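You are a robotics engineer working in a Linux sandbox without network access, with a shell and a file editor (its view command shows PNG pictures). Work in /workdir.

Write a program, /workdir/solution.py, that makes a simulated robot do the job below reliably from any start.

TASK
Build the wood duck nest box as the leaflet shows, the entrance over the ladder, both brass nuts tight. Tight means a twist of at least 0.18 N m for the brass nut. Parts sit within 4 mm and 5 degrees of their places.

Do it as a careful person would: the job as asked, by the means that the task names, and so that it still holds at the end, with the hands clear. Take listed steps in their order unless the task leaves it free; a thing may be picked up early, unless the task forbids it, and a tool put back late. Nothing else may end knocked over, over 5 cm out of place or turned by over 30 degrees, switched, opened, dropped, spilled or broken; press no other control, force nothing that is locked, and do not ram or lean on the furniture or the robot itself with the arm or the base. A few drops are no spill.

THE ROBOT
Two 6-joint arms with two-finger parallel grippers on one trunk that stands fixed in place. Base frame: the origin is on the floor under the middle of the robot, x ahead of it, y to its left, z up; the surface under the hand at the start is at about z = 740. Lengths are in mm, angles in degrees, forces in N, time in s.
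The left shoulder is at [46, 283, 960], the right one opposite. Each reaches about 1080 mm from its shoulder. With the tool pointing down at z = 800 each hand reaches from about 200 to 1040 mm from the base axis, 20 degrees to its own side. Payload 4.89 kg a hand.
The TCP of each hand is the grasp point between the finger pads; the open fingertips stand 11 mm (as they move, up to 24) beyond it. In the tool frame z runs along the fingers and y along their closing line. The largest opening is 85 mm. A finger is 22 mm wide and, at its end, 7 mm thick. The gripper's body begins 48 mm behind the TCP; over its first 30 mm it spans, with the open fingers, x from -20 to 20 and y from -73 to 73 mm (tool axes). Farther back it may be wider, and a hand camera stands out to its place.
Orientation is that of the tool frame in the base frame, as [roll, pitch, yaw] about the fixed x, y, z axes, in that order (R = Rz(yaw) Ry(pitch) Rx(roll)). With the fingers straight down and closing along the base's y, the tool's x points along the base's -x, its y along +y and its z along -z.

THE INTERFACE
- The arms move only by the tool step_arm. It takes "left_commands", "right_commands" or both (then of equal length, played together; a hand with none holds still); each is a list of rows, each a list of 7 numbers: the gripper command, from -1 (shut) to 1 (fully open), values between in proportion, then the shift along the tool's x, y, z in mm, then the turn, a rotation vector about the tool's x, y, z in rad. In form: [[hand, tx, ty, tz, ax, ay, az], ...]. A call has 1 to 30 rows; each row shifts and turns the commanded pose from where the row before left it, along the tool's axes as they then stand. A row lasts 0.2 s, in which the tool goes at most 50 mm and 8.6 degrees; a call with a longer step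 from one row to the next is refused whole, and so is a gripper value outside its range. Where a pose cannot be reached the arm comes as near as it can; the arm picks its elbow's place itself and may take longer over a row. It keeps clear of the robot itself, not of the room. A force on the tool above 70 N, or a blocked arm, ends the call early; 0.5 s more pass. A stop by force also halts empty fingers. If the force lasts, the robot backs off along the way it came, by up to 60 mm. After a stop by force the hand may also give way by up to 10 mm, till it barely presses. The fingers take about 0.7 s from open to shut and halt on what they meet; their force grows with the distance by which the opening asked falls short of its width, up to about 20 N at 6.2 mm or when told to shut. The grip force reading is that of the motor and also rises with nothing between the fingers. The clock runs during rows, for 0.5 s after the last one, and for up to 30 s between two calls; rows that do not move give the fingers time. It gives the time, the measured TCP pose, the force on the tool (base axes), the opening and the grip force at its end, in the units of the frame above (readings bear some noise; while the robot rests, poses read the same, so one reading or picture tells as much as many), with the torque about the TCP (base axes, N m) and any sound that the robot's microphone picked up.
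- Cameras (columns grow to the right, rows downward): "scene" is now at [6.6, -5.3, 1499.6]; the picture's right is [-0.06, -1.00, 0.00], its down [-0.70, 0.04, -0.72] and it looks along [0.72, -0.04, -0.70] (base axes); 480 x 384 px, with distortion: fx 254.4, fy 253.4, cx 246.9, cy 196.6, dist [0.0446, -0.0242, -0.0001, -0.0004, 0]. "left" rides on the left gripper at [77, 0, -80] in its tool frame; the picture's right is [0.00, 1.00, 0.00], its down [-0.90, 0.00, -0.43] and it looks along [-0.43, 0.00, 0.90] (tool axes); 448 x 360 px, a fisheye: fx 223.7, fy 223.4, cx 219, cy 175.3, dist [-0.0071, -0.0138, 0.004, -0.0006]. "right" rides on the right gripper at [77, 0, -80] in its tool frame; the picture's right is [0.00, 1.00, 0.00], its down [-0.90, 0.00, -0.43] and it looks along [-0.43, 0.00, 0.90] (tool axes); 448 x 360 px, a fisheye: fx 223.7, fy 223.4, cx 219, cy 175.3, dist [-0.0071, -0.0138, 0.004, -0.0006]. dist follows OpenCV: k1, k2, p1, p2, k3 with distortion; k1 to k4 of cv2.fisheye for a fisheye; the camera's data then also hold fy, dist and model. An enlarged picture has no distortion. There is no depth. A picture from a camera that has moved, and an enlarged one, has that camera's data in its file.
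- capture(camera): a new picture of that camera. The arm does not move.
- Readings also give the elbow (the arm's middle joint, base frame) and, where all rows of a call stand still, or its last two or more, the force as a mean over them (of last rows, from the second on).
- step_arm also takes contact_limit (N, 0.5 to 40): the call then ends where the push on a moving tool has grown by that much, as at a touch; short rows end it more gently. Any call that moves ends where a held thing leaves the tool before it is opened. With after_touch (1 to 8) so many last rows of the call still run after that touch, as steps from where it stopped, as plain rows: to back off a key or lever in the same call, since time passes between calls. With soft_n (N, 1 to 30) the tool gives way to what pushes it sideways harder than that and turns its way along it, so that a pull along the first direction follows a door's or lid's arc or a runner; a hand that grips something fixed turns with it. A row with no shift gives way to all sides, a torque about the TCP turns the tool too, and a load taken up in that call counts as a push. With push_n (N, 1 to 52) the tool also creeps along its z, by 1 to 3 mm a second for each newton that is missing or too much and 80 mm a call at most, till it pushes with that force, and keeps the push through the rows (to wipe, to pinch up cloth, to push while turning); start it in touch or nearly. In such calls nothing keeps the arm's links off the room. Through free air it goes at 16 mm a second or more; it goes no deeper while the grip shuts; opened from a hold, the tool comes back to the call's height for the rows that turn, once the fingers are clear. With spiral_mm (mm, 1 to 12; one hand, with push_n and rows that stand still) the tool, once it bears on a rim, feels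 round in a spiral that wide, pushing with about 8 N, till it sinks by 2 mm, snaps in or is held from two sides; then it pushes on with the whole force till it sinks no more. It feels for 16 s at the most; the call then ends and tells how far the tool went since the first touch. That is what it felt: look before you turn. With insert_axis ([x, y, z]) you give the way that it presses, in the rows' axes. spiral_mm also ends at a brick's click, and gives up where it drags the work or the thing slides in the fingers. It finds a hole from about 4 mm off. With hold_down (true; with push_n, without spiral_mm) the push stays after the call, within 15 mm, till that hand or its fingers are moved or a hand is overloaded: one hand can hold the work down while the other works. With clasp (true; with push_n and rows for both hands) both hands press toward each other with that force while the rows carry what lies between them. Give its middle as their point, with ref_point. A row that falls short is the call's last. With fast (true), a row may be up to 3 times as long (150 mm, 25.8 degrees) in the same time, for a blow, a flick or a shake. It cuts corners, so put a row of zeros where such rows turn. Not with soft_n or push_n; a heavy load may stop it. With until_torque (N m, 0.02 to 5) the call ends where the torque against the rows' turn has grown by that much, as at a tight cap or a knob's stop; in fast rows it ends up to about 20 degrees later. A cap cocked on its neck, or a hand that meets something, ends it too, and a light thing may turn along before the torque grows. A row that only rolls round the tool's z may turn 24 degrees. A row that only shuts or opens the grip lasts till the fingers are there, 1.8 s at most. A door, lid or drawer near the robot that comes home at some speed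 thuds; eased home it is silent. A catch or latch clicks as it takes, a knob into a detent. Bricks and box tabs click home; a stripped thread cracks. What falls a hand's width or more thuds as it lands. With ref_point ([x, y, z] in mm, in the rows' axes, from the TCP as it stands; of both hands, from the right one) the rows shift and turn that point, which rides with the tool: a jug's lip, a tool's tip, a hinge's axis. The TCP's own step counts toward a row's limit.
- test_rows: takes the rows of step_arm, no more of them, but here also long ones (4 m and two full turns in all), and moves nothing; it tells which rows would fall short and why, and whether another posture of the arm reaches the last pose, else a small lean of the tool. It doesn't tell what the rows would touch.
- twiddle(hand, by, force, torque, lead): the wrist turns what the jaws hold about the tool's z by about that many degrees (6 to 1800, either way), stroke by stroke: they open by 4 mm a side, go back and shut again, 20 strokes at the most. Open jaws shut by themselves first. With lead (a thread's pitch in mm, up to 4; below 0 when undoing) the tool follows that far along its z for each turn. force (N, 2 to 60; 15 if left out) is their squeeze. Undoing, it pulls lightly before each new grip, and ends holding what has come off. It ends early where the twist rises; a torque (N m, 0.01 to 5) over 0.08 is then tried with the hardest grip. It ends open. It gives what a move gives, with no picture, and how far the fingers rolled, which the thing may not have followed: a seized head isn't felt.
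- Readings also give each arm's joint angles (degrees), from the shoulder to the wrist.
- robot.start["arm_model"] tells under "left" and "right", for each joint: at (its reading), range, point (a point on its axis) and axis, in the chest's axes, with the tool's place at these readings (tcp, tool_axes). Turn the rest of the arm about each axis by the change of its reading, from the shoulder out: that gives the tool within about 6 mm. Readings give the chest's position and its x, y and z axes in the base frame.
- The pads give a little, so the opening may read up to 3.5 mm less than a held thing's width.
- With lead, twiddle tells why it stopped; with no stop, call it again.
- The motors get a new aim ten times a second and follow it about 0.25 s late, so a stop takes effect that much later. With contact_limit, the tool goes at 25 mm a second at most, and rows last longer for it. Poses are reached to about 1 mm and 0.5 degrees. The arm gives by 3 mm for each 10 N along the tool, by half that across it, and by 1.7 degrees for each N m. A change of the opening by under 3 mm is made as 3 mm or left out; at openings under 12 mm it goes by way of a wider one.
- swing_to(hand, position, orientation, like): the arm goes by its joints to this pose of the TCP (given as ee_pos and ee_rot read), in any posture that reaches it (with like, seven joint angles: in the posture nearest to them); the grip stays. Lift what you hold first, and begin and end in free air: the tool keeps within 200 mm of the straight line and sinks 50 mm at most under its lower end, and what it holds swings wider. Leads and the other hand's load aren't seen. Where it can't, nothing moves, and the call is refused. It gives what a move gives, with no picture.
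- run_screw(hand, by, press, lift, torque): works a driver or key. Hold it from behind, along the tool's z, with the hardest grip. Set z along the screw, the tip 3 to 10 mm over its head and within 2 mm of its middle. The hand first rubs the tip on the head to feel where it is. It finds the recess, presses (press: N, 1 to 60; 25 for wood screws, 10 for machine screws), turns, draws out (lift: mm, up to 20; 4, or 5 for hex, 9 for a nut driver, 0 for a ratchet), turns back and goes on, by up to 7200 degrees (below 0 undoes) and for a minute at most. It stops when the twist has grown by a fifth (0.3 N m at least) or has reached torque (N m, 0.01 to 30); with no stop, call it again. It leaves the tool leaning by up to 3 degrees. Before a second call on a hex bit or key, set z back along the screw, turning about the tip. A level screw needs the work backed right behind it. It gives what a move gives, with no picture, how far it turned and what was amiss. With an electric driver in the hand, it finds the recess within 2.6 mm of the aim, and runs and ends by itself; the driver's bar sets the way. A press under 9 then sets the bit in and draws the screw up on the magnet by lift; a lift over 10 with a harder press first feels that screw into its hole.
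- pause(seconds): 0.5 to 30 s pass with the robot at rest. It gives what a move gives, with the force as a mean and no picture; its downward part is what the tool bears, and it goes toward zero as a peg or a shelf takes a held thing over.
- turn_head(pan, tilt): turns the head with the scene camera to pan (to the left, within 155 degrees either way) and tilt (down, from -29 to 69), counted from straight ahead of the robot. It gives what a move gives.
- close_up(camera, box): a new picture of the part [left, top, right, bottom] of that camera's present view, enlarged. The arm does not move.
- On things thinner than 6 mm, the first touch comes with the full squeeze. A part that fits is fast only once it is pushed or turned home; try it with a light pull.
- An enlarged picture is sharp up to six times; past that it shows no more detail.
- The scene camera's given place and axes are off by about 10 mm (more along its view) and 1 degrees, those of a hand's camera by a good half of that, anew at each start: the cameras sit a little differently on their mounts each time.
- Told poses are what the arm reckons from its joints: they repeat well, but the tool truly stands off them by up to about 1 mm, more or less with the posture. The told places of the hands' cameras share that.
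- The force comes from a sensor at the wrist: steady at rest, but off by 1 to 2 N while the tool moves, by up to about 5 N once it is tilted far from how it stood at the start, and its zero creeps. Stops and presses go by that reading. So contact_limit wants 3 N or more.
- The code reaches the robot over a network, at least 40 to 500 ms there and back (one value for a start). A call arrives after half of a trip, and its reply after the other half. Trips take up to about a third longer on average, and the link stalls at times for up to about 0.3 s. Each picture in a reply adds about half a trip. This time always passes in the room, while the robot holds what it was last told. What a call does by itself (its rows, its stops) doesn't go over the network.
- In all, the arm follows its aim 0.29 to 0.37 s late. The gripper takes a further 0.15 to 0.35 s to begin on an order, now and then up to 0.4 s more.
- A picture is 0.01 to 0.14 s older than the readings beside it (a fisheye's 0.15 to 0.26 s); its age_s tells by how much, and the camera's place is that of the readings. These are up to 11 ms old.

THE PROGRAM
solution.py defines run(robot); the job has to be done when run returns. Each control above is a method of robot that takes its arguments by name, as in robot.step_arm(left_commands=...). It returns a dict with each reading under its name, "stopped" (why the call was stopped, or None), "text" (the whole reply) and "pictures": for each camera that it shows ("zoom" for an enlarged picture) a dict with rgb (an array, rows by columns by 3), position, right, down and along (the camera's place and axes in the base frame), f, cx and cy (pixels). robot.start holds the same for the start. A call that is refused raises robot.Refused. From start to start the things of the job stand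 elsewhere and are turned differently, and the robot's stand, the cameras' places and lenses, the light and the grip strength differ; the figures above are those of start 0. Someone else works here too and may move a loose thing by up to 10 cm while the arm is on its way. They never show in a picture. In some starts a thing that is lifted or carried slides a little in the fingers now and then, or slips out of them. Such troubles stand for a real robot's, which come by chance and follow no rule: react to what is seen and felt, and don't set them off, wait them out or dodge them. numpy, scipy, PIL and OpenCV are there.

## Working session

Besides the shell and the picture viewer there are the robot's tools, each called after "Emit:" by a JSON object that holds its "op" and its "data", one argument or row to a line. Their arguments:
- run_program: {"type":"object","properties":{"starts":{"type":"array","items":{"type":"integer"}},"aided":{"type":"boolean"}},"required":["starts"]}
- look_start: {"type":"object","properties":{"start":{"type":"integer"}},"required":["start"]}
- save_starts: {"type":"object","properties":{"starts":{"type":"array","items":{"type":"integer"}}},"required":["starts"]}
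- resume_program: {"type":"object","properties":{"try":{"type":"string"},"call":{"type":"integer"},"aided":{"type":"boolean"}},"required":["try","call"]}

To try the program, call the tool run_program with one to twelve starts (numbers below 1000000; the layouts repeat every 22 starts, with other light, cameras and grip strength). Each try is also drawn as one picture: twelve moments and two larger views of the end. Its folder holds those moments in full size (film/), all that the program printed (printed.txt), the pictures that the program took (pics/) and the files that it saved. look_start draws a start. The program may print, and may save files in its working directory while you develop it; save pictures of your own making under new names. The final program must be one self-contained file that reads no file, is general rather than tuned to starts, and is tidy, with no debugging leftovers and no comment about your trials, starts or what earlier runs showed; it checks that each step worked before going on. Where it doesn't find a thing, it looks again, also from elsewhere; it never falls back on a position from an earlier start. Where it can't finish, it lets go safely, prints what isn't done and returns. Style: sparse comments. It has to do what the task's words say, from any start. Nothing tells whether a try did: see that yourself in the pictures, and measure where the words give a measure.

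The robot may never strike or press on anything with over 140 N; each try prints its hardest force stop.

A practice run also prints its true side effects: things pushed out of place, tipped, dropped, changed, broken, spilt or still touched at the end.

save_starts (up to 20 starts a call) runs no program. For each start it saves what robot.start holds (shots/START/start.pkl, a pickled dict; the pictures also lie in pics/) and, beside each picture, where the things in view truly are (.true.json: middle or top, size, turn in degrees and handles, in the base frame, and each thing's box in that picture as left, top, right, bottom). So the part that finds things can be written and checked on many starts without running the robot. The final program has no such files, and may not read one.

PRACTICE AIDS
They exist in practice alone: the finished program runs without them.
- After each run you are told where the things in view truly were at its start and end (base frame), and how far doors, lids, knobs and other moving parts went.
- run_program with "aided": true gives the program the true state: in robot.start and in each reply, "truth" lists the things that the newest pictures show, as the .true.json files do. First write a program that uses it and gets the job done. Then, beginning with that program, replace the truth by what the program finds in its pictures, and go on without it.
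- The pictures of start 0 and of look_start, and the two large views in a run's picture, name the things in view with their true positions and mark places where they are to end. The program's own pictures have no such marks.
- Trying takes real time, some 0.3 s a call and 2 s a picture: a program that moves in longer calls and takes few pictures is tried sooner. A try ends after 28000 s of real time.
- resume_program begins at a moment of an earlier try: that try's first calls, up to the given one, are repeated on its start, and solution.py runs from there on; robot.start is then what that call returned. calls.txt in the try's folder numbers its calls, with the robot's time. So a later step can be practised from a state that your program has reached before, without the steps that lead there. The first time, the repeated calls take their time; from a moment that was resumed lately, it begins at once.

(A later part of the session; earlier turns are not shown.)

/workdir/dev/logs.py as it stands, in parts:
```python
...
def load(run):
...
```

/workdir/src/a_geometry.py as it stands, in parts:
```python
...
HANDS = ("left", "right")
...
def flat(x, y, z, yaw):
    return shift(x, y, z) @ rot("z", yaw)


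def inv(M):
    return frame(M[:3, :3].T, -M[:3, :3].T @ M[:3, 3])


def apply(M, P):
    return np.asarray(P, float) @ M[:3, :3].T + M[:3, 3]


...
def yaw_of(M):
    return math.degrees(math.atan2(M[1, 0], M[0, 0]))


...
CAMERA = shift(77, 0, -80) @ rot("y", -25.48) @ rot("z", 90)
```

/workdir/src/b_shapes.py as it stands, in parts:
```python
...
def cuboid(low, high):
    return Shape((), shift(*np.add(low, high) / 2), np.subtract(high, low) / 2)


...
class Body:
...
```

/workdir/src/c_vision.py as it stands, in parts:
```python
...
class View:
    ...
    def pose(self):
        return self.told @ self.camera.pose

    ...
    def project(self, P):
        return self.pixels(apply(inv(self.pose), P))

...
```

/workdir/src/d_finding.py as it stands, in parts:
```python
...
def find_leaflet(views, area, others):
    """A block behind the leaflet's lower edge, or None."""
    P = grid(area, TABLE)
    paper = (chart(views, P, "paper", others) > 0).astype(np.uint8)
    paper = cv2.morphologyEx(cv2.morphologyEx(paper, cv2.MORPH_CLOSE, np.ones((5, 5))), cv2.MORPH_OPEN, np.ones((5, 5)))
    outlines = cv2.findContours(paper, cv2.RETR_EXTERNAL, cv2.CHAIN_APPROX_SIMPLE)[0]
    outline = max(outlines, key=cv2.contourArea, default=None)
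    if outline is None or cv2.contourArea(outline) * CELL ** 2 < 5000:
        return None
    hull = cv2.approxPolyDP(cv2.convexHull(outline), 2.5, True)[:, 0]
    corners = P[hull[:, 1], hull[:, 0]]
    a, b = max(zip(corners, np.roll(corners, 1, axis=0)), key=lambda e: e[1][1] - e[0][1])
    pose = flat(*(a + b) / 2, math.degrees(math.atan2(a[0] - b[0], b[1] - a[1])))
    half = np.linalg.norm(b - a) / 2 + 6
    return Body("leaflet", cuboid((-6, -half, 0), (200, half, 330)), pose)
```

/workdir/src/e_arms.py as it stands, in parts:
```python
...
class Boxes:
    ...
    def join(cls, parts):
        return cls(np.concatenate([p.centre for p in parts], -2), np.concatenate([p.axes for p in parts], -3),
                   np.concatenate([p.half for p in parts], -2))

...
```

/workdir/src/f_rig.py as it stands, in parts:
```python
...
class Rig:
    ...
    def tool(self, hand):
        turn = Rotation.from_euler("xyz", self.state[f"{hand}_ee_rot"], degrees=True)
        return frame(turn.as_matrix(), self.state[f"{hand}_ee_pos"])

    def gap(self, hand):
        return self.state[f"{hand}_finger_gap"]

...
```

```bash
cd /workdir; cat src/e_arms.py src/f_rig.py
```

```text
# ---------------------------------------------------------------- the arms' reach and bulk

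UPPER, FORE, INSET, WRIST, TOOL = 425.0, 392.0, 134.0, 100.0, 242.0
FAR = 40.0


def dot(a, b):
    return (a * b).sum(-1)


class Boxes:
    """Oriented boxes: centres (..., 3), axes (..., 3, 3) and half sizes (..., 3)."""

    def __init__(self, centre, axes, half):
        self.centre, self.axes, self.half = centre, axes, np.broadcast_to(half, centre.shape)

    @classmethod
    def of(cls, shape, poses):
        M = poses[..., None, :, :] @ shape.poses
        return cls(M[..., :3, 3], M[..., :3, :3], shape.halves)

    @classmethod
    def join(cls, parts):
        return cls(np.concatenate([p.centre for p in parts], -2), np.concatenate([p.axes for p in parts], -3),
                   np.concatenate([p.half for p in parts], -2))

    def extent(self):
        return (np.abs(self.axes) @ self.half[..., None])[..., 0]

    def distance(self, fixed):
        """For each set of these boxes, a lower bound of its distance from the fixed ones (FAR at most)."""
        out, own, other = np.full(len(self.centre), FAR), self.extent(), fixed.extent()
        low, high = (self.centre - own).min(0), (self.centre + own).max(0)
        a, b = np.nonzero(((low[:, None] < fixed.centre + other + FAR)
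                           & (high[:, None] > fixed.centre - other - FAR)).all(-1))
        n, pair = np.nonzero((np.abs(self.centre[:, a] - fixed.centre[b]) < own[:, a] + other[b] + FAR).all(-1))
        a, b = a[pair], b[pair]
        A, ha, hb = self.axes[n, a].transpose(0, 2, 1), self.half[n, a], fixed.half[b]
        R, t = A @ fixed.axes[b], (A @ (fixed.centre[b] - self.centre[n, a])[..., None])[..., 0]
        size, p, q = np.abs(R), [1, 2, 0], [2, 0, 1]
        faces = np.c_[np.abs(t) - ha - dot(size, hb[:, None]),
                      np.abs((R * t[..., None]).sum(1)) - hb - (size * ha[..., None]).sum(1)]
        edges = (np.abs(t[:, q, None] * R[:, p] - t[:, p, None] * R[:, q])
                 - ha[:, p, None] * size[:, q] - ha[:, q, None] * size[:, p]
                 - hb[:, None, p] * size[:, :, q] - hb[:, None, q] * size[:, :, p])
        edges = np.where(size < 0.999, edges / np.sqrt(np.maximum(1 - R * R, 1e-4)), -1e3)
        np.minimum.at(out, n, np.maximum(faces.max(1, initial=-1e3), edges.max((1, 2), initial=-1e3)))
        return out


class Arm:
    """Closed-form kinematics; the right arm is the mirror image of the left."""

    def __init__(self, hand, start):
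        model = start["arm_model"][hand]
        self.mirror = np.array([1.0, SIDE[hand], 1.0])
        self.base = np.add(start["chest position"], model["point"][0])
        self.limits = np.delete(np.array(model["range"]), 2, axis=0)

    def joints(self, M):
        """Joint angles for tool poses, and the room left to the nearest limit (below 0: out of reach)."""
        x, z = M[..., :3, 0] * self.mirror, M[..., :3, 2] * self.mirror
        W = (M[..., :3, 3] - self.base) * self.mirror - TOOL * z
        a = np.arctan2(W[..., 1], W[..., 0]) + np.arcsin(INSET / np.maximum(np.hypot(W[..., 0], W[..., 1]), INSET))
        u = np.stack([np.cos(a), np.sin(a), 0 * a], -1)
        n = np.cross(UP, u)
        e = unit(np.cross(z, n))
        P = W - WRIST * e
        span = np.hypot(dot(P, u), P[..., 2])
        bend = np.arccos(np.clip((span ** 2 - UPPER ** 2 - FORE ** 2) / (2 * UPPER * FORE), -1, 1))
        lift = np.arctan2(dot(P, u), P[..., 2]) - np.arctan2(FORE * np.sin(bend), UPPER + FORE * np.cos(bend))
        q = np.degrees(np.stack([-a, lift, bend, lift + bend - np.arctan2(dot(e, u), e[..., 2]),
                                 np.arccos(np.clip(-dot(z, n), -1, 1)),
                                 np.arctan2(dot(np.cross(e, x), z), -dot(e, x))], -1))
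        q[..., 3] = wrap(q[..., 3] - 13.5) + 103.5
        room = np.minimum(q - self.limits[:, 0], self.limits[:, 1] - q).min(-1)
        return q, np.min([room, UPPER + FORE - span, 70 - np.abs(q[..., 4] - 90), span - 250], axis=0)

    def chain(self, q):
        q = np.radians(q)[..., None]
        u = np.concatenate([np.cos(q[..., 0, :]), -np.sin(q[..., 0, :]), 0 * q[..., 0, :]], -1)
        n, slope = np.cross(UP, u), np.cumsum(q[..., 1:4, :] * [[1], [1], [-1]], axis=-2) + [[0], [0], [np.pi / 2]]
        upper, fore, e = (np.sin(slope[..., k, :]) * u + np.cos(slope[..., k, :]) * UP for k in range(3))
        z = np.sin(q[..., 4, :]) * np.cross(n, e) - np.cos(q[..., 4, :]) * n
        x = np.sin(q[..., 5, :]) * np.cross(z, e) - np.cos(q[..., 5, :]) * e
        return [v * self.mirror for v in (n, upper, fore, e, z, x)]

    def tool(self, q):
        n, upper, fore, e, z, x = self.chain(q)
        M = np.zeros(q.shape[:-1] + (4, 4))
        tcp = self.base + UPPER * upper + FORE * fore - INSET * n + WRIST * e + TOOL * z
        M[..., :3, :], M[..., 3, 3] = np.stack([x, np.cross(z, x), z, tcp], -1), 1
        return M

    def links(self, q):
        n, upper, fore, e, z, _ = self.chain(q)
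        elbow = self.base + UPPER * upper
        end = elbow + FORE * fore
        bars = [(self.base - 138 * n, upper, n, -60, UPPER + 60, 62), (elbow, fore, n, -60, FORE, 50),
                (end, -n, fore, -60, INSET + 45, 44), (end - INSET * n, e, n, -62, WRIST + 45, 44),
                (end - INSET * n + WRIST * e, z, e, -62, 105, 42)]
        return Boxes(np.stack([p + d * (a + b) / 2 for p, d, _, a, b, _ in bars], -2),
                     np.stack([np.stack([d, s, np.cross(d, s)], -1) for _, d, s, *_ in bars], -3),
                     np.array([((b - a) / 2, r, r) for *_, a, b, r in bars]))


def between(A, B, count):
    """Poses on the straight way from A to B, both included."""
    part = np.linspace(0, 1, count + 1)[:, None] if np.isscalar(count) else np.asarray(count)[:, None]
    v, M = untwist(inv(A) @ B), np.tile(np.eye(4), (len(part), 1, 1))
    M[:, :3, :3], M[:, :3, 3] = Rotation.from_rotvec(np.radians(v[3:]) * part).as_matrix(), v[:3] * part
    return A @ M


def strides(poses):
    """Shift (mm) and turn (rotation vector, rad) from each pose to the next, in the tool's axes."""
    back = poses[:-1, :3, :3].transpose(0, 2, 1)
    return np.c_[(back @ np.diff(poses[:, :3, 3], axis=0)[..., None])[..., 0],
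                 Rotation.from_matrix(back @ poses[1:, :3, :3]).as_rotvec()]


def paced(poses, step=45.0, turn=8.0):
    """Picks one pose for each row from a fine path, easing in and out."""
    v = strides(poses)
    effort = np.r_[0, np.cumsum(np.maximum(np.linalg.norm(v[:, :3], axis=1) / step,
                                           np.degrees(np.linalg.norm(v[:, 3:], axis=1)) / turn) + 1e-9)]
    count = math.ceil(effort[-1] + 0.9)
    speed = np.minimum(np.minimum(np.arange(count), np.arange(count)[::-1]) + 0.55, 1)
    at = np.interp(np.cumsum(speed) / speed.sum() * effort[-1], effort, np.arange(len(poses)))
    index = np.minimum(at.astype(int), len(poses) - 2)
    return np.array([between(poses[i], poses[i + 1], [t - i])[0] for i, t in zip(index, at)])


# ---------------------------------------------------------------- moving and looking

class Lost(Failed):
    """The part is no longer in the hand."""


class Rig:
    """The robot, with what is known of the things around it and in its hands."""

    def __init__(self, robot):
        self.robot, self.state = robot, robot.start
        self.arms = {h: Arm(h, robot.start) for h in HANDS}
        self.cameras = {name: Camera(name) for name in HANDS + ("scene",)}
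        self.opening = dict.fromkeys(HANDS, 85.0)
        self.held = dict.fromkeys(HANDS)
        self.table = Body("table", solid(600, 900, -60, 0), shift(1100, 0, TABLE))
        self.things = []

    def call(self, name, **arguments):
        try:
            self.state = getattr(self.robot, name)(**arguments)
        except self.robot.Refused as why:
            raise Failed(f"{name} was refused: {why}") from why
        for hand in HANDS:
            if self.held[hand]:
                body, grip = self.held[hand]
                body.pose = self.tool(hand) @ inv(grip)
        return self.state["stopped"]

    def tool(self, hand):
        turn = Rotation.from_euler("xyz", self.state[f"{hand}_ee_rot"], degrees=True)
        return frame(turn.as_matrix(), self.state[f"{hand}_ee_pos"])

    def gap(self, hand):
        return self.state[f"{hand}_finger_gap"]

    def force(self, hand):
        return np.array(self.state.get(f"{hand}_mean force", self.state[f"{hand}_wrist_force"]))

    # -- planning

    def bulk(self, hand, poses, gap, load=None):
        arm = self.arms[hand]
        parts = [arm.links(arm.joints(poses)[0]), Boxes.of(fingers_shape(gap) + HAND_BODY, poses)]
        return Boxes.join(parts + ([Boxes.of(load[0].shape, poses @ inv(load[1]))] if load else []))

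    def obstacles(self, without=(), other_than=None):
        """The table and the things on it; with other_than, also the other arm."""
        parts = [Boxes.of(b.shape, b.pose) for b in [self.table] + self.things if b not in without]
        if other_than:
            hand = HANDS[other_than == "left"]
            parts.append(self.bulk(hand, self.tool(hand), self.gap(hand)))
        return Boxes.join(parts)

    def clearance(self, hand, poses, gap, obstacles, load=None):
        chunks = np.array_split(poses, len(poses) // 250 + 1)
        return np.concatenate([self.bulk(hand, c, gap, load).distance(obstacles) for c in chunks if len(c)] or [[]])

    def route(self, hand, start, goal, gap, load, obstacles):
        """A fine path of tool poses that keeps clear of the obstacles, or None."""
        arm = self.arms[hand]
        ends, room = arm.joints(np.array([start, goal]))
        if room[1] < 0:
            return None
        stations = np.array([
            shift(*(unit((arm.base - M[:3, 3]) * (1, 1, 0)) * pull + (0, side, up))) @ M
            for M in arm.tool(np.linspace(*ends, 3)) for up in (0, 50, 120, 220, 330, 450)
            for pull in (0, 90, 200, 330) for side in (0, 130 * arm.mirror[1])])
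        q, room = arm.joints(stations)
        q = np.r_[ends, q[room > 3]]
        poses = arm.tool(q)
        free = self.clearance(hand, poses, gap, obstacles, load)
        if free[1] < 0:
            return None
        keep = np.r_[True, True, free[2:] > 22]
        q, tcp = q[keep], poses[keep, :3, 3]
        cost = np.maximum(np.linalg.norm(tcp[:, None] - tcp, axis=2) / 45, np.abs(q[:, None] - q).max(2) / 8) + 1.0
        legs = {}
        for _ in range(250):
            length, before = dijkstra(cost, indices=0, return_predecessors=True)
            if not np.isfinite(length[1]):
                break
            nodes = [1]
            while nodes[0]:
                nodes.insert(0, before[nodes[0]])
            for i, j in zip(nodes, nodes[1:]):
                if (i, j) not in legs:
                    path = arm.tool(np.linspace(q[i], q[j], int(cost[i, j] * 3)))
                    away = np.linalg.norm(path[:, None, :3, 3] - tcp[:2], axis=2)
                    needed = np.minimum((free[:2] - 1.5 + 0.12 * away).min(1), 20)
                    if (self.clearance(hand, path, gap, obstacles, load) < needed).any():
                        cost[i, j] = np.inf
                        break
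                    legs[i, j] = path
            else:
                return [legs[leg] for leg in zip(nodes, nodes[1:])]
        return None

    # -- moving

    def play(self, hand, poses, opening=None, rest=0, **options):
        """Sends the tool through the poses, one a row; gives the reason if it was stopped."""
        if opening is not None:
            self.opening[hand] = opening
        moves = np.r_[strides(np.r_[[self.tool(hand)], poses]), np.zeros((rest, 6))]
        rows = [[self.opening[hand] / 42.5 - 1, *map(float, move)] for move in moves]
        for k in range(0, len(rows), 30):
            stopped = self.call("step_arm", **{f"{hand}_commands": rows[k:k + 30]}, **options)
            if self.held[hand] and self.gap(hand) < 4:
                body, self.held[hand] = self.held[hand][0], None
                raise Lost(f"the {body.name} slipped out of the {hand} hand")
            if stopped:
                return stopped
        return None

    def straight(self, start, goal, step=30.0):
        return paced(between(start, goal, 1), step, step / 5.5)

    def line(self, hand, goal, step=30.0, **options):
        return self.play(hand, self.straight(self.tool(hand), goal, step), **options)

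    def go(self, hand, goal, opening=None, by=(), rest=1):
        """Moves straight through the poses in by, then round all obstacles to the goal."""
        start, poses = self.tool(hand), []
        for pose in by:
            poses.append(self.straight(start, pose))
            start = pose
        load = self.held[hand]
        obstacles = self.obstacles([load[0]] if load else [], hand)
        legs = self.route(hand, start, goal, max(self.gap(hand), opening or 0), load, obstacles)
        if legs is None:
            raise Failed(f"no clear way for the {hand} arm")
        poses += [paced(leg) for leg in legs]
        stopped = self.play(hand, np.concatenate(poses), opening, rest)
        if stopped:
            raise Failed(f"the {hand} arm was stopped on its way: {stopped}")

    def grip(self, hand, opening):
        self.opening[hand] = opening
        self.call("step_arm", **{f"{hand}_commands": [[opening / 42.5 - 1, 0, 0, 0, 0, 0, 0]]})
        return self.gap(hand)

    # -- looking

    def look(self, name, at=None):
        """A picture from that camera; with at (points), enlarged to show them."""
        gap = self.gap(name) if name in HANDS else 85.0
        if at is None:
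            return View(self.robot.capture(camera=name)["pictures"][name], self.cameras[name], gap)
        view = self.expected(name)
        size, uv = np.array(view.rgb.shape[1::-1]), view.project(np.asarray(at, float).reshape(-1, 3))
        low, high = np.clip([uv.min(0) - 6, uv.max(0) + 6], 0, size)
        half = np.clip((high - low) / 2, 30, 125)
        middle = np.clip((low + high) / 2, half, size - half)
        box = [int(v) for v in np.r_[middle - half, middle + half]]
        return View(self.robot.close_up(camera=name, box=box)["pictures"]["zoom"], self.cameras[name], gap)

    def expected(self, name, tool=None):
        """The geometry of that camera's whole view, now or with the tool at that pose."""
        view = View(self.robot.start["pictures"][name], self.cameras[name], self.gap(name) if name in HANDS else 85.0)
        if name in HANDS:
            view.own[0].pose = self.tool(name) if tool is None else tool
            view.told = view.own[0].pose @ CAMERA
        return view
```

```bash
cd /workdir; cat dev/build.sh dev/lib.py dev/rec.py dev/t_kin.py dev/t_find.py dev/t_rack.py; echo ----; cat dev/x_look.py
```

```text
#!/bin/bash
# usage: build.sh [extra files...]  -> /workdir/solution.py
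cd /workdir; cat src/[a-y]_*.py "$@" > solution.py; python -c "import ast;ast.parse(open('solution.py').read())"; wc -l solution.py
import sys, glob, pickle, time, json
sys.path.insert(0,'/workdir/dev')
from logs import *; from mont import mont
for _f in sorted(glob.glob('/workdir/src/[a-y]_*.py')): exec(compile(open(_f).read(),_f,'exec'))
np.set_printoptions(precision=2,suppress=True,linewidth=170)
def mkviews(run, mounts=None):
    cams={c:Camera(c) for c in ('left','right','scene')}
    for c in cams:
        if mounts: cams[c].pose=mounts[c]
    V=[]
    for p in pics(run):
        v=View(p,cams[p['cam']],p['state'].get(p['cam']+'_finger_gap',85)); v.n=p['n']; v.truth=p['truth']; v.state=p['state']; V.append(v)
    return V
RUNS=['006_start0','006_start2','006_start4']+[f'007_start{s}' for s in (1,5,7,9,10,12,13,14,15,16,17,18)]
def overlay(v, bodies, others=(), k=2):
    im=cv2.resize(v.rgb[...,::-1].copy(),None,fx=k,fy=k,interpolation=cv2.INTER_CUBIC)
    for b in bodies:
        P,D=edge_points(v,b,list(bodies)+list(others))
        if not len(P): continue
        _,_,uv,nrm,sl=edge_geometry(v,b.pose,P,D)
        off,st=edge_search(v,uv,nrm,np.full(len(P),3.))
        for p,o,s in zip(uv,off,st):
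            cv2.circle(im,tuple(np.round(((p+.5)*k-.5)*8).astype(int)),9,(0,255,0) if abs(o)<1.2 and s>.06 else (255,0,255),-1,cv2.LINE_AA,3)
    return im
def rectify(v, M, W, H, s):
    a,b=np.meshgrid(np.arange(-W*s,W*s)/s,np.arange(-H*s,H*s)/s)
    uv=v.project(apply(M,np.stack([a,-b,a*0],-1))).astype('f4')
    o=cv2.remap(v.rgb[...,::-1].copy(),uv[...,0],uv[...,1],cv2.INTER_CUBIC)
    for k in range(-W//10*10,W+1,10): cv2.line(o,(int((k+W)*s),0),(int((k+W)*s),8 if k%50 else 20),(255,255,255))
    for k in range(-H//10*10,H+1,10): cv2.line(o,(0,int((k+H)*s)),(8 if k%50 else 20,int((k+H)*s)),(255,255,255))
    return o

class Recorder:
    def __init__(self, robot):
        import pickle
        self._r, self.Refused, self.start = robot, robot.Refused, robot.start
        self._f = open('log.pkl', 'wb'); self._p = pickle; self.n = 0
        self._put('start', {}, robot.start)
    def _put(self, name, kw, res):
        out = dict(res) if isinstance(res, dict) else res
        if isinstance(out, dict) and 'pictures' in out:
            out['pictures'] = {c: {**p, 'rgb': cv2.imencode('.png', np.ascontiguousarray(p['rgb']))[1]} for c, p in out['pictures'].items()}
        self._p.dump((name, kw, out), self._f); self._f.flush()
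    def __getattr__(self, name):
        def call(**kw):
            res = getattr(self._r, name)(**kw); self.n += 1
            self._put(name, kw, res); return res
        return call
from lib import *
st=pickle.load(open('../shots/0/start.pkl','rb'))
class Fake:
    Refused=RuntimeError
    def __init__(s): s.start=st
rig=Rig(Fake())
for h in HANDS:
    q,room=rig.arms[h].joints(rig.tool(h)); print(q,room,st[h+'_joint angles'],apart(rig.arms[h].tool(q),rig.tool(h)))
    Q=np.random.uniform([-60,0,20,20,30,-170],[60,80,120,180,150,170],(1000,6)); M=rig.arms[h].tool(Q); q,room=rig.arms[h].joints(M); print(np.abs(q-Q)[room>0].max(),(room>0).mean(), np.linalg.det(M).min())
rig.things=[Body('r',full_rack(s),shift(740,335*s,740)) for s in (1,-1)]
t=time.time(); ob=rig.obstacles((), 'left'); print(ob.centre.shape)
print(rig.clearance('left',np.array([shift(740,335,z)@DOWN for z in (900,870,850,845,835)]),30,ob),time.time()-t)
t=time.time(); legs=rig.route('left',shift(740,50,800)@DOWN,flat(740,600,800,90)@DOWN,85,None,ob); print([l[-1,:3,3] for l in legs],[len(paced(l)) for l in legs],time.time()-t)
print(np.linalg.norm(strides(np.concatenate([legs[0][:1]]+[paced(l) for l in legs]))[:,:3],axis=1))
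print(len(rig.straight(np.eye(4),shift(1))),rig.straight(np.eye(4),shift(70))[:,0,3],rig.straight(np.eye(4),np.eye(4))[:,0,3])
from lib import *
def racks(): return full_rack(1).at(shift(0,335))+full_rack(-1).at(shift(0,-335))
MM=pickle.load(open('mounts.pkl','rb'))
OUT={}; ims=[]
for run in RUNS:
    V=mkviews(run,MM[run]); T={t['name']:t for t in V[0].truth}; y0=T['entrance board']['centre'][1]-203
    t=time.time()
    R=Body('racks',racks(),shift(740,y0,740))
    S=[v for v in V if v.camera.name=='scene']; Z=[v for v in S if v.model=='pinhole']
    calibrate(Z,R,[.3,.3,0,0,0,0],extent=36)
    for c in ('left','right','scene'): learn_grey([v for v in V if v.camera.name==c],(600,1200,y0-600,y0+600))
    known=[R]; W=[v for v in V[3:] if v.model=='pinhole']
    area=(560,1250,y0-660,y0+660)
    print(run, untwist(S[0].camera.pose),'%.1f'%(time.time()-t))
    for kind in (FLOOR,ROOF,ROOF,BATTEN,LADDER,NUT,NUT):
        t=time.time(); b=find(W,area,kind,known)
        if b is None: print('   NO',kind.name, [(p[:2,3],round(s,2)) for p,s in blobs(W,area,kind,known)]); continue
        known.append(b); e=''
        tt={'floor':'nest box floor','ladder':'duckling ladder'}.get(kind.name)
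        if tt in T: e=f"err {b.pose[:2,3]-T[tt]['centre'][:2]} {wrap(yaw_of(b.pose)-T[tt]['yaw']+(180 if kind is FLOOR else 90)):.1f}"
        print('   %-9s %6.1f %6.1f %6.1f'%(kind.name,b.pose[0,3],b.pose[1,3]-y0,yaw_of(b.pose)),b.note,e,'%.1fs'%(time.time()-t))
    OUT[run]=dict(mounts={v.camera.name:v.camera.pose for v in V},y0=y0,things=[(b.name,b.pose) for b in known[1:]])
pickle.dump(OUT,open('found.pkl','wb'))
from lib import *
import pickle
def racks(): return full_rack(1).at(shift(0,335))+full_rack(-1).at(shift(0,-335))
cams={}
for run in RUNS:
    V=mkviews(run); y0=[t for t in V[0].truth if t['name']=='entrance board'][0]['centre'][1]-203
    v=[v for v in V if v.model=='radial'][-1]; t=time.time()
    R=Body('racks',racks(),shift(740,0,740))
    s1=sweep(v,R,x=steps(120,4),y=steps(260,4),yaw=steps(1.5,1.5))
    s2=sweep(v,R,x=steps(8,4),y=steps(48,4),z=steps(20,10),yaw=steps(1.5,.75))
    q=fit([v],{R:[10,10,10,1,1,1]},reach=6)
    print(run,y0,'%.2f %.2f'%(s1,s2),untwist(inv(shift(740,y0,740))@R.pose),q[R],'%.1f'%(time.time()-t))
----

def look_pose(eye, target, right):
    z = unit(np.array(target, float) - eye); x = np.array(right, float); x = unit(x - z * (x @ z))
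    return frame(np.array([x, np.cross(z, x), z]).T, eye) @ inv(CAMERA)
def show(rig,h,tag):
    s=rig.state; print(tag,s['clock'],s[h+'_ee_pos'],s[h+'_wrist_force'],s[h+'_wrist_torque'],s[h+'_finger_gap'],s['stopped'])
def run(robot):
    robot = Recorder(robot); rig=Rig(robot); h='right'; rig.opening[h]=60
    def down(): return [float(v) for v in -rig.tool(h)[2,:3]]
    rig.play(h,[rig.tool(h)],rest=4,push_n=8,insert_axis=down()); show(rig,h,'press'); print(rig.state['text'])
    for d in ((-22,0),(0,25),(0,25)):
        rig.line(h,shift(*d)@rig.tool(h),6,push_n=8,insert_axis=down()); show(rig,h,'drag'); rig.look(h)
    rig.line(h,shift(0,0,60)@rig.tool(h),20,rest=1); show(rig,h,'up'); rig.look(h)
```

View /workdir/start0/pics/000_scene.png

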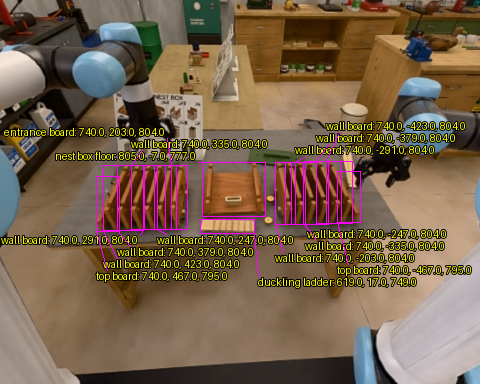

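```bash
cd /workdir/dev; cat logs.py mont.py; python - <<'E'
from lib import *
F=pickle.load(open('found.pkl','rb'))
for r,d in F.items():
    print(r,'y0',round(d['y0']),' | '.join('%s %.0f %.0f %.0f'%(n[:4],p[0,3],p[1,3]-d['y0'],yaw_of(p)) for n,p in d['things']))
E
ls /workdir/runs /workdir/runs/010_start0; cat /workdir/runs/010_start0/calls.txt | head -50
```

```text
import pickle, cv2, numpy as np
def load(run):
    out=[]
    with open(f'/workdir/runs/{run}/log.pkl','rb') as f:
        while True:
            try: name,kw,res=pickle.load(f)
            except EOFError: break
            if isinstance(res,dict):
                for p in res.get('pictures',{}).values(): p['rgb']=cv2.imdecode(p['rgb'],1)
            out.append((name,kw,res))
    return out
def pics(run):
    out=[]; last=None
    for n,(name,kw,res) in enumerate(load(run)):
        if isinstance(res,dict):
            if 'left_ee_pos' in res: last=res
            for c,p in res.get('pictures',{}).items():
                out.append(dict(p, n=n, cam=kw.get('camera',c), state=last, truth=res.get('truth'), zoom=c=='zoom'))
    return out
import sys, cv2, numpy as np
def mont(files, out, cols=3, scale=1.0):
    ims=[cv2.imread(f) if isinstance(f,str) else f for f in files]
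    ims=[cv2.resize(i,None,fx=scale,fy=scale,interpolation=cv2.INTER_CUBIC) if scale!=1 else i for i in ims]
    h=max(i.shape[0] for i in ims); w=max(i.shape[1] for i in ims)
    rows=(len(ims)+cols-1)//cols
    M=np.zeros((rows*h,cols*w,3),np.uint8)
    for k,i in enumerate(ims):
        M[k//cols*h:k//cols*h+i.shape[0],k%cols*w:k%cols*w+i.shape[1]]=i
    cv2.imwrite(out,M)
if __name__=='__main__':
    mont(sys.argv[4:],sys.argv[1],int(sys.argv[2]),float(sys.argv[3]))
006_start0 y0 0 floo 806 -7 90 | roof 956 392 92 | roof 1056 -231 77 | batt 951 -572 168 | ladd 619 17 -95 | nut 755 -162 0 | nut 637 -139 0
006_start2 y0 100 floo 836 -6 93 | roof 975 327 100 | roof 1081 -226 80 | batt 778 -544 168 | ladd 630 25 -84 | nut 622 161 0 | nut 621 429 -0
006_start4 y0 150 floo 815 -0 90 | roof 1073 -344 156 | roof 960 292 84 | batt 742 -569 5 | ladd 628 35 -94 | nut 763 157 -0
007_start1 y0 0 floo 902 45 92 | roof 965 366 93 | roof 1065 -316 12 | batt 801 -552 17 | ladd 671 -10 -89 | nut 743 -127 -0 | nut 913 -168 0
007_start5 y0 50 floo 935 21 173 | roof 979 363 101 | roof 998 -302 112 | batt 724 -552 11 | ladd 657 12 -71 | nut 721 150 -0 | nut 664 -156 0
007_start7 y0 0 floo 884 -11 -103 | roof 1067 -348 21 | roof 961 307 97 | batt 772 -559 1 | ladd 646 -15 -77 | nut 592 165 -0 | nut 672 142 0
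007_start9 y0 50 floo 874 -27 103 | roof 1005 -426 77 | roof 971 415 101 | batt 752 -549 -2 | ladd 656 -6 -80 | nut 639 152 -0 | nut 623 -158 0
007_start10 y0 0 floo 802 -33 90 | roof 981 320 91 | roof 1059 -278 99 | batt 969 -533 177 | ladd 623 -10 -85 | nut 616 -161 0 | nut 603 146 0
007_start12 y0 100 floo 876 6 73 | roof 1057 -310 1 | roof 968 339 85 | batt 901 -554 172 | ladd 636 -1 -90 | nut 648 142 -0 | nut 643 -132 -0
007_start13 y0 50 floo 891 -4 72 | roof 1059 -296 5 | roof 1006 384 97 | batt 832 -545 167 | ladd 668 -9 -105 | nut 673 135 0 | nut 680 -143 -0
007_start14 y0 0 floo 991 -16 -11 | roof 1051 -297 174 | roof 955 331 86 | batt 754 -552 172 | ladd 700 23 -100 | nut 811 104 -0 | nut 688 -141 0
007_start15 y0 0 floo 915 7 -166 | roof 1029 -259 2 | roof 960 343 96 | batt 752 -547 3 | ladd 701 -9 -89 | nut 720 129 0 | nut 650 -157 -0
007_start16 y0 150 floo 981 -32 95 | roof 1001 -342 70 | roof 962 334 96 | batt 792 -543 176 | ladd 684 71 -95 | nut 758 0 -0 | nut 704 -67 0
007_start17 y0 50 floo 861 39 2 | roof 1079 -256 155 | roof 962 326 91 | batt 814 -569 18 | ladd 663 -34 -91 | nut 605 133 0 | nut 782 -134 0
007_start18 y0 -50 floo 858 -9 -170 | roof 1070 -329 81 | roof 948 338 91 | batt 765 -541 172 | ladd 636 8 -90 | nut 668 -138 -0
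/workdir/runs:
002_start0
003_start0
004_start0
005_start0
006_start0
006_start2
006_start4
007_start1
007_start10
007_start12
007_start13
007_start14
007_start15
007_start16
007_start17
007_start18
007_start5
007_start7
007_start9
008_start0
009_start0
010_start0
011_start0

/workdir/runs/010_start0:
calls.txt
film
film.png
log.pkl
pics
printed.txt
solution.py
1 3.7 s step_arm
2 9.1 s step_arm
3 9.4 s close_up
4 13.3 s step_arm
5 20.5 s step_arm
6 23.7 s step_arm
7 24.1 s capture
8 27.1 s step_arm
9 28.4 s pause
10 30.2 s step_arm
11 30.5 s capture
12 32.6 s step_arm
13 33.0 s capture
14 35.2 s step_arm
15 35.6 s capture
16 37.7 s step_arm
17 38.1 s capture
18 44.0 s step_arm
19 44.4 s close_up
```

```bash
cd /workdir; ls -t dev/v | head -50; ls runs/002_start0/pics runs/003_start0/pics | head -50; cat shots/0/pics/*scene.true.json | head -60
```

```text
a.png
b.png
runs/002_start0/pics:
000_left.json
000_left.png
000_right.json
000_right.png
000_scene.json
000_scene.png

runs/003_start0/pics:
000_left.json
000_left.png
000_right.json
000_right.png
000_scene.json
000_scene.png
003_scene.json
003_scene.png
004_zoom.json
004_zoom.png
005_zoom.json
005_zoom.png
006_zoom.json
006_zoom.png
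007_zoom.json
007_zoom.png
008_zoom.json
008_zoom.png
009_zoom.json
009_zoom.png
010_zoom.json
010_zoom.png
011_zoom.json
011_zoom.png
{"time_s": 0.0, "things": [{"name": "nest box floor", "centre": [805.0, -7.0, 777.0], "size": [250.0, 250.0, 74.0], "yaw": -90.0, "tilt": 0, "foot_top_z": [740.0, 814.0], "box": [202, 162, 265, 216]}, {"name": "wall board", "centre": [740.0, 247.0, 804.0], "size": [250.0, 15.0, 110.0], "yaw": 0.0, "tilt": 0, "foot_top_z": [749.0, 859.0], "box": [157, 165, 176, 229]}, {"name": "wall board", "centre": [740.0, -247.0, 804.0], "size": [250.0, 15.0, 110.0], "yaw": 0.0, "tilt": 0, "foot_top_z": [749.0, 859.0], "box": [285, 162, 303, 224]}, {"name": "wall board", "centre": [740.0, 291.0, 804.0], "size": [250.0, 15.0, 110.0], "yaw": 0.0, "tilt": 0, "foot_top_z": [749.0, 859.0], "box": [144, 165, 165, 229]}, {"name": "wall board", "centre": [740.0, -291.0, 804.0], "size": [250.0, 15.0, 110.0], "yaw": 0.0, "tilt": 0, "foot_top_z": [749.0, 859.0], "box": [295, 162, 316, 224]}, {"name": "wall board", "centre": [740.0, 335.0, 804.0], "size": [250.0, 15.0, 110.0], "yaw": 0.0, "tilt": 0, "foot_top_z": [749.0, 859.0], "box": [131, 165, 154, 229]}, {"name": "wall board", "centre": [740.0, -335.0, 804.0], "size": [250.0, 15.0, 110.0], "yaw": 0.0, "tilt": 0, "foot_top_z": [749.0, 859.0], "box": [305, 161, 328, 224]}, {"name": "wall board", "centre": [740.0, 379.0, 804.0], "size": [250.0, 15.0, 110.0], "yaw": 0.0, "tilt": 0, "foot_top_z": [749.0, 859.0], "box": [117, 165, 143, 230]}, {"name": "wall board", "centre": [740.0, -379.0, 804.0], "size": [250.0, 15.0, 110.0], "yaw": 0.0, "tilt": 0, "foot_top_z": [749.0, 859.0], "box": [316, 161, 341, 223]}, {"name": "entrance board", "centre": [740.0, 203.0, 804.0], "size": [250.0, 15.0, 110.0], "yaw": 0.0, "tilt":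 0, "foot_top_z": [749.0, 859.0], "box": [171, 165, 187, 229]}, {"name": "wall board", "centre": [740.0, -203.0, 804.0], "size": [250.0, 15.0, 110.0], "yaw": 0.0, "tilt": 0, "foot_top_z": [749.0, 859.0], "box": [275, 162, 291, 224]}, {"name": "wall board", "centre": [740.0, 423.0, 804.0], "size": [250.0, 15.0, 110.0], "yaw": 0.0, "tilt": 0, "foot_top_z": [749.0, 859.0], "box": [103, 165, 131, 230]}, {"name": "wall board", "centre": [740.0, -423.0, 804.0], "size": [250.0, 15.0, 110.0], "yaw": 0.0, "tilt": 0, "foot_top_z": [749.0, 859.0], "box": [326, 161, 352, 223]}, {"name": "top board", "centre": [740.0, 467.0, 795.0], "size": [250.0, 15.0, 92.0], "yaw": 0.0, "tilt": 0, "foot_top_z": [749.0, 841.0], "box": [96, 176, 119, 231]}, {"name": "top board", "centre": [740.0, -467.0, 795.0], "size": [250.0, 15.0, 92.0], "yaw": 0.0, "tilt": 0, "foot_top_z": [749.0, 841.0], "box": [337, 171, 360, 222]}, {"name": "duckling ladder", "centre": [619.0, 17.0, 749.0], "size": [50.0, 18.0, 200.0], "yaw": -5.0, "tilt": 90, "foot_top_z": [740.0, 758.0], "box": [200, 219, 254, 233]}]}
```

Emit:
{"op": "look_start", "data": {
  "start": 5
}}

```text
clock: 0.0
left_ee_pos: [676.7, 263.8, 1010.0]
left_ee_rot: [179.9, 0.0, 179.9]
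left_wrist_force: [0.0, 0.0, 0.0]
left_wrist_torque: [0.0, 0.0, 0.0]
left_finger_gap: 85.1
left_grasp_force: 0.0
left_joint angles: [2.1, 19.9, 0.0, 86.0, 105.9, 90.1, 1.9]
left_elbow: [204.9, 407.9, 1360.1]
right_ee_pos: [620.3, -359.1, 1002.5]
right_ee_rot: [-180.0, 0.1, -180.0]
right_wrist_force: [0.0, 0.0, 0.0]
right_wrist_torque: [0.0, 0.0, 0.0]
right_finger_gap: 85.1
right_grasp_force: 0.1
right_joint angles: [-7.5, 10.6, 0.0, 99.3, 110.0, 90.0, -7.5]
right_elbow: [139.1, -423.0, 1377.9]
chest position: [-0.1, -0.0, 960.1]
chest axes: [[1.0, 0.0, 0.0], [0.0, 1.0, 0.0], [0.0, 0.0, 1.0]]
head pan, tilt: [0.8, 43.3]
pictures: runs/012_start5/pics/000_scene.png, runs/012_start5/pics/000_right.png, runs/012_start5/pics/000_left.png
```

```bash
cd /workdir; python dev/mont.py dev/v/a.png 3 1 runs/003_start0/pics/00[4-9]_zoom.png runs/003_start0/pics/01*_zoom.png; python -c "
import cv2;print(cv2.imread('dev/v/a.png').shape)"
```

```text
(1152, 1440, 3)
```

View /workdir/dev/v/a.png

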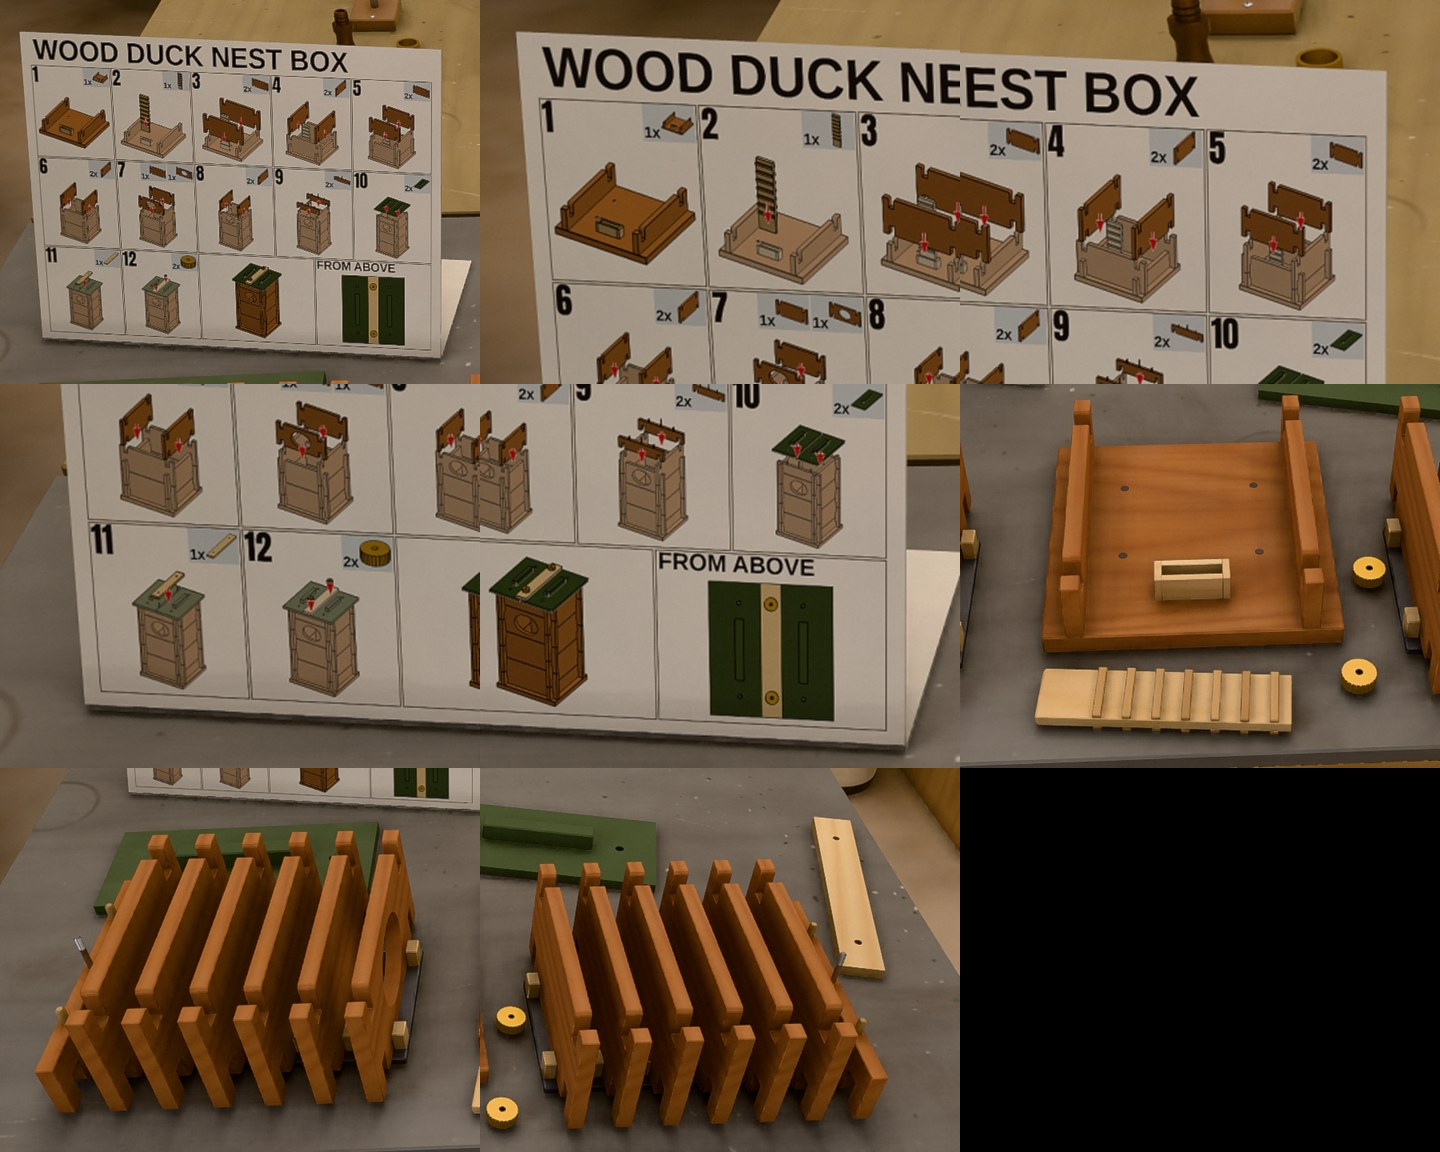

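```bash
cd /workdir; sed -n '/^def run/,$p' runs/007_start1/solution.py; cd dev; cat t_tab.py; python - <<'E'
from lib import *
for n,kw,res in load('007_start1')[:12]:
    print(n,{k:v for k,v in kw.items() if 'commands' not in k},[ (c,p['rgb'].shape,round(p['f'])) for c,p in res.get('pictures',{}).items()])
print(load('007_start1')[0][2]['arm_model']['left']['range'], load('007_start1')[0][2]['arm_model']['left']['point'][0])
E
```

```text
def run(robot):
    robot = Recorder(robot)
    t0=time.time()
    y0 = [t for t in robot.start['truth'] if t['name']=='entrance board'][0]['centre'][1]-203
    st={'r':robot.start}
    def both(L, R):
        rows={h:rows_to(pose_of(st['r'],h), M, 1, 45., 8.) for h,M in (('left',L),('right',R))}
        n=max(map(len,rows.values()))+1
        rows={h:r+[[1,0,0,0,0,0,0]]*(n-len(r)) for h,r in rows.items()}
        for k in range(0,n,30):
            st['r']=robot.step_arm(left_commands=rows['left'][k:k+30], right_commands=rows['right'][k:k+30])
            if st['r']['stopped']: print(st['r']['stopped'])
    def P(s, x, y, z, yaw, tilt=0): return T(rz(s*yaw)@ry(-tilt)@DOWN, (x, y0+s*y, z))
    def look(box, full=True):
        for h in ('left','right'):
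            if full: robot.capture(camera=h)
            robot.close_up(camera=h, box=box)
    if y0>=0: both(P(1,730,0,1100,-90), P(-1,650,400,1130,-45)); hh='left'
    else: both(P(1,650,400,1130,-45), P(-1,730,0,1100,-90)); hh='right'
    robot.capture(camera=hh); robot.close_up(camera=hh, box=[99,5,339,215])
    both(P(1,700,260,1130,-90), P(-1,700,260,1130,-90)); look([99,20,339,220])
    both(P(1,760,335,1050,0,-10), P(-1,760,335,1050,0,-10)); look([109,20,329,220], False)
    both(P(1,720,470,1130,85), P(-1,720,470,1130,85)); look([99,20,339,220])
    both(P(1,480,620,1130,0), P(-1,480,620,1130,0))
    robot.capture(camera='scene')
    p=robot.start['pictures']['scene']
    def px(X):
        c=np.array([p['right'],p['down'],p['along']])@(np.array(X)-p['position']); return np.array([p['cx'],p['cy']])+p['f']*c[:2]/c[2]
    for Y,w in ((0,70),(400,80),(-400,80)):
        c=px([800,y0+Y,780]); robot.close_up(camera='scene', box=[int(c[0]-w),int(c[1]-w*.8),int(c[0]+w),int(c[1]+w*.8)])
    print('real', t0%10000, time.time()%10000)
from lib import *
F=pickle.load(open('found.pkl','rb')); ims=[]
K={k.name:k for k in (FLOOR,ROOF,BATTEN,LADDER,NUT)}
for run,f in F.items():
    V=mkviews(run,f['mounts']); y0=f['y0']
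    for c in ('left','right','scene'): learn_grey([v for v in V if v.camera.name==c],(600,1200,y0-600,y0+600))
    known=[Body('r',full_rack(s),shift(740,y0+335*s,740)) for s in (1,-1)]+[Body(n,K[n].shape,p,K[n]) for n,p in f['things']]
    S=[v for v in V if v.model=='radial'][-1:]
    t=time.time(); b=find_table(S,(400,1500,y0-850,y0+850),known); L=find_leaflet(S,(900,1450,b[2],b[3]),known)
    print(run,np.subtract(b,(0,0,y0,y0)),L and (L.pose[0,3].round(),(L.pose[1,3]-y0).round(),round(yaw_of(L.pose)),L.shape.halves[0,1].round()),'%.1f'%(time.time()-t))
    P=grid((400,1500,y0-850,y0+850),740); uv=S[0].project(P).astype('f4'); im=cv2.remap(S[0].rgb[...,::-1].copy(),uv[...,0],uv[...,1],1)
    im[chart(S,P,'paper',known)>0]=(255,0,255); m=chart(S,P,'table',known)>0; im[m]=im[m]*.6+(100,0,0)
    px=lambda p:(int((p[0]-400)/3),int((p[1]-y0+850)/3))
    cv2.rectangle(im,px((b[0],b[2])),px((b[1],b[3])),(0,255,0))
    if L:
        h=L.shape.halves[0,1]; cv2.line(im,px(apply(L.pose,(-6,-h,0))),px(apply(L.pose,(-6,h,0))),(0,255,255),2)
    ims.append(np.ascontiguousarray(im.transpose(1,0,2)[::-1,::-1]))
mont(ims[:12],'v/a.png',3)
start {} [('scene', (384, 480, 3), 227), ('right', (360, 448, 3), 224), ('left', (360, 448, 3), 224)]
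step_arm {} []
capture {'camera': 'left'} [('left', (360, 448, 3), 224)]
close_up {'camera': 'left', 'box': [99, 5, 339, 215]} [('zoom', (448, 448, 3), 281)]
step_arm {} []
capture {'camera': 'left'} [('left', (360, 448, 3), 224)]
close_up {'camera': 'left', 'box': [99, 20, 339, 220]} [('zoom', (448, 448, 3), 298)]
capture {'camera': 'right'} [('right', (360, 448, 3), 224)]
close_up {'camera': 'right', 'box': [99, 20, 339, 220]} [('zoom', (448, 448, 3), 298)]
step_arm {} []
close_up {'camera': 'left', 'box': [109, 20, 329, 220]} [('zoom', (448, 448, 3), 333)]
close_up {'camera': 'right', 'box': [109, 20, 329, 220]} [('zoom', (448, 448, 3), 333)]
[[-170.0, 170.0], [-95.0, 112.0], [0.0, 0.0], [2.0, 164.0], [-66.0, 273.0], [-170.0, 170.0], [-175.0, 175.0]] [60.0, 420.0, 0.0]
```

```bash
cd /workdir; python - <<'E'
import re
p='src/d_finding.py'; s=open(p).read()
old=s[s.index("    pose = flat(*(a + b) / 2"):]
new='''    pose = flat(*a, math.degrees(math.atan2(a[0] - b[0], b[1] - a[1])))
    Q = apply(inv(pose), P[outline[:, 0, 1], outline[:, 0, 0]])
    ends = Q[Q[:, 0] < 50, 1]
    return Body("leaflet", cuboid((-6, ends.min() - 6, 0), (200, ends.max() + 6, 330)), pose)
'''
open(p,'w').write(s.replace(old,new))
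p='src/f_rig.py'; s=open(p).read()
old=s[s.index("    # -- looking"):]
new='''    # -- looking

    def look(self, name, box=None):
        """A picture from that camera, or of a part of its view."""
        reply = self.robot.capture(camera=name) if box is None else self.robot.close_up(camera=name, box=box)
        return View(reply["pictures"]["zoom" if box else name], self.cameras[name], self.gap(name))

    def look_at(self, name, points):
        view = self.expected(name)
        size, uv = np.array(view.rgb.shape[1::-1]), view.project(points)
        low, high = np.clip([uv.min(0) - 6, uv.max(0) + 6], 0, size)
        half = np.clip((high - low) / 2, 30, 125)
        middle = np.clip((low + high) / 2, half, size - half)
        return self.look(name, [int(v) for v in np.r_[middle - half, middle + half]])

    def expected(self, name, tool=None):
        """The geometry of that camera's whole view, now or with the tool at that pose."""
        view = View(self.start["pictures"][name], self.cameras[name], self.gap(name))
        if name in HANDS:
            view.own[0].pose = self.tool(name) if tool is None else tool
            view.told = view.own[0].pose @ CAMERA
        return view
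'''
s=s.replace(old,new)
s=s.replace("self.robot, self.state = robot, robot.start","self.robot, self.start, self.state = robot, robot.start, robot.start")
s=s.replace('return self.state[f"{hand}_finger_gap"]','return self.state.get(f"{hand}_finger_gap")')
s=s.replace('''            if self.held[hand] and self.gap(hand) < 4:
''','''            if self.held[hand] and (self.gap(hand) < 4 or "left the tool" in str(stopped)):
''')
open(p,'w').write(s)
E
cd dev; sed -i 's/h=L.shape.halves\[0,1\]; cv2.line(im,px(apply(L.pose,(-6,-h,0))),px(apply(L.pose,(-6,h,0)))/h=L.shape.halves[0,1]; m=L.shape.poses[0,1,3]; cv2.line(im,px(apply(L.pose,(-6,m-h,0))),px(apply(L.pose,(-6,m+h,0)))/; s/(L.pose\[1,3\]-y0).round()/((L.pose@L.shape.poses[0])[1,3]-y0).round()/' t_tab.py; python t_tab.py
```

```text
006_start0 [ 568. 1345. -649.  653.] (np.float64(1074.0), np.float64(352.0), -6, np.float64(231.0)) 0.1
006_start2 [ 568. 1345. -649.  653.] (np.float64(1122.0), np.float64(357.0), 1, np.float64(228.0)) 0.0
006_start4 [ 565. 1345. -652.  656.] (np.float64(1125.0), np.float64(444.0), 8, np.float64(170.0)) 0.0
007_start1 [ 568. 1342. -649.  656.] (np.float64(1089.0), np.float64(381.0), -9, np.float64(222.0)) 0.0
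007_start5 [ 568. 1345. -652.  656.] (np.float64(1146.0), np.float64(331.0), 2, np.float64(228.0)) 0.0
007_start7 [ 565. 1345. -649.  656.] (np.float64(1101.0), np.float64(258.0), 5, np.float64(224.0)) 0.0
007_start9 [ 565. 1348. -649.  656.] (np.float64(1146.0), np.float64(357.0), 7, np.float64(169.0)) 0.0
007_start10 [ 565. 1345. -649.  656.] (np.float64(1095.0), np.float64(305.0), 2, np.float64(224.0)) 0.0
007_start12 [ 565. 1345. -652.  656.] (np.float64(1077.0), np.float64(413.0), -3, np.float64(232.0)) 0.0
007_start13 [ 568. 1345. -649.  653.] (np.float64(1140.0), np.float64(270.0), 1, np.float64(225.0)) 0.0
007_start14 [ 565. 1345. -649.  656.] (np.float64(1086.0), np.float64(409.0), -7, np.float64(230.0)) 0.0
007_start15 [ 568. 1345. -649.  656.] (np.float64(1122.0), np.float64(357.0), -2, np.float64(175.0)) 0.0
007_start16 [ 568. 1351. -649.  659.] (np.float64(1137.0), np.float64(359.0), 1, np.float64(229.0)) 0.0
007_start17 [ 568. 1345. -652.  656.] (np.float64(1071.0), np.float64(280.0), -4, np.float64(229.0)) 0.0
007_start18 [ 568. 1345. -652.  659.] (np.float64(1062.0), np.float64(410.0), 0, np.float64(228.0)) 0.0
```

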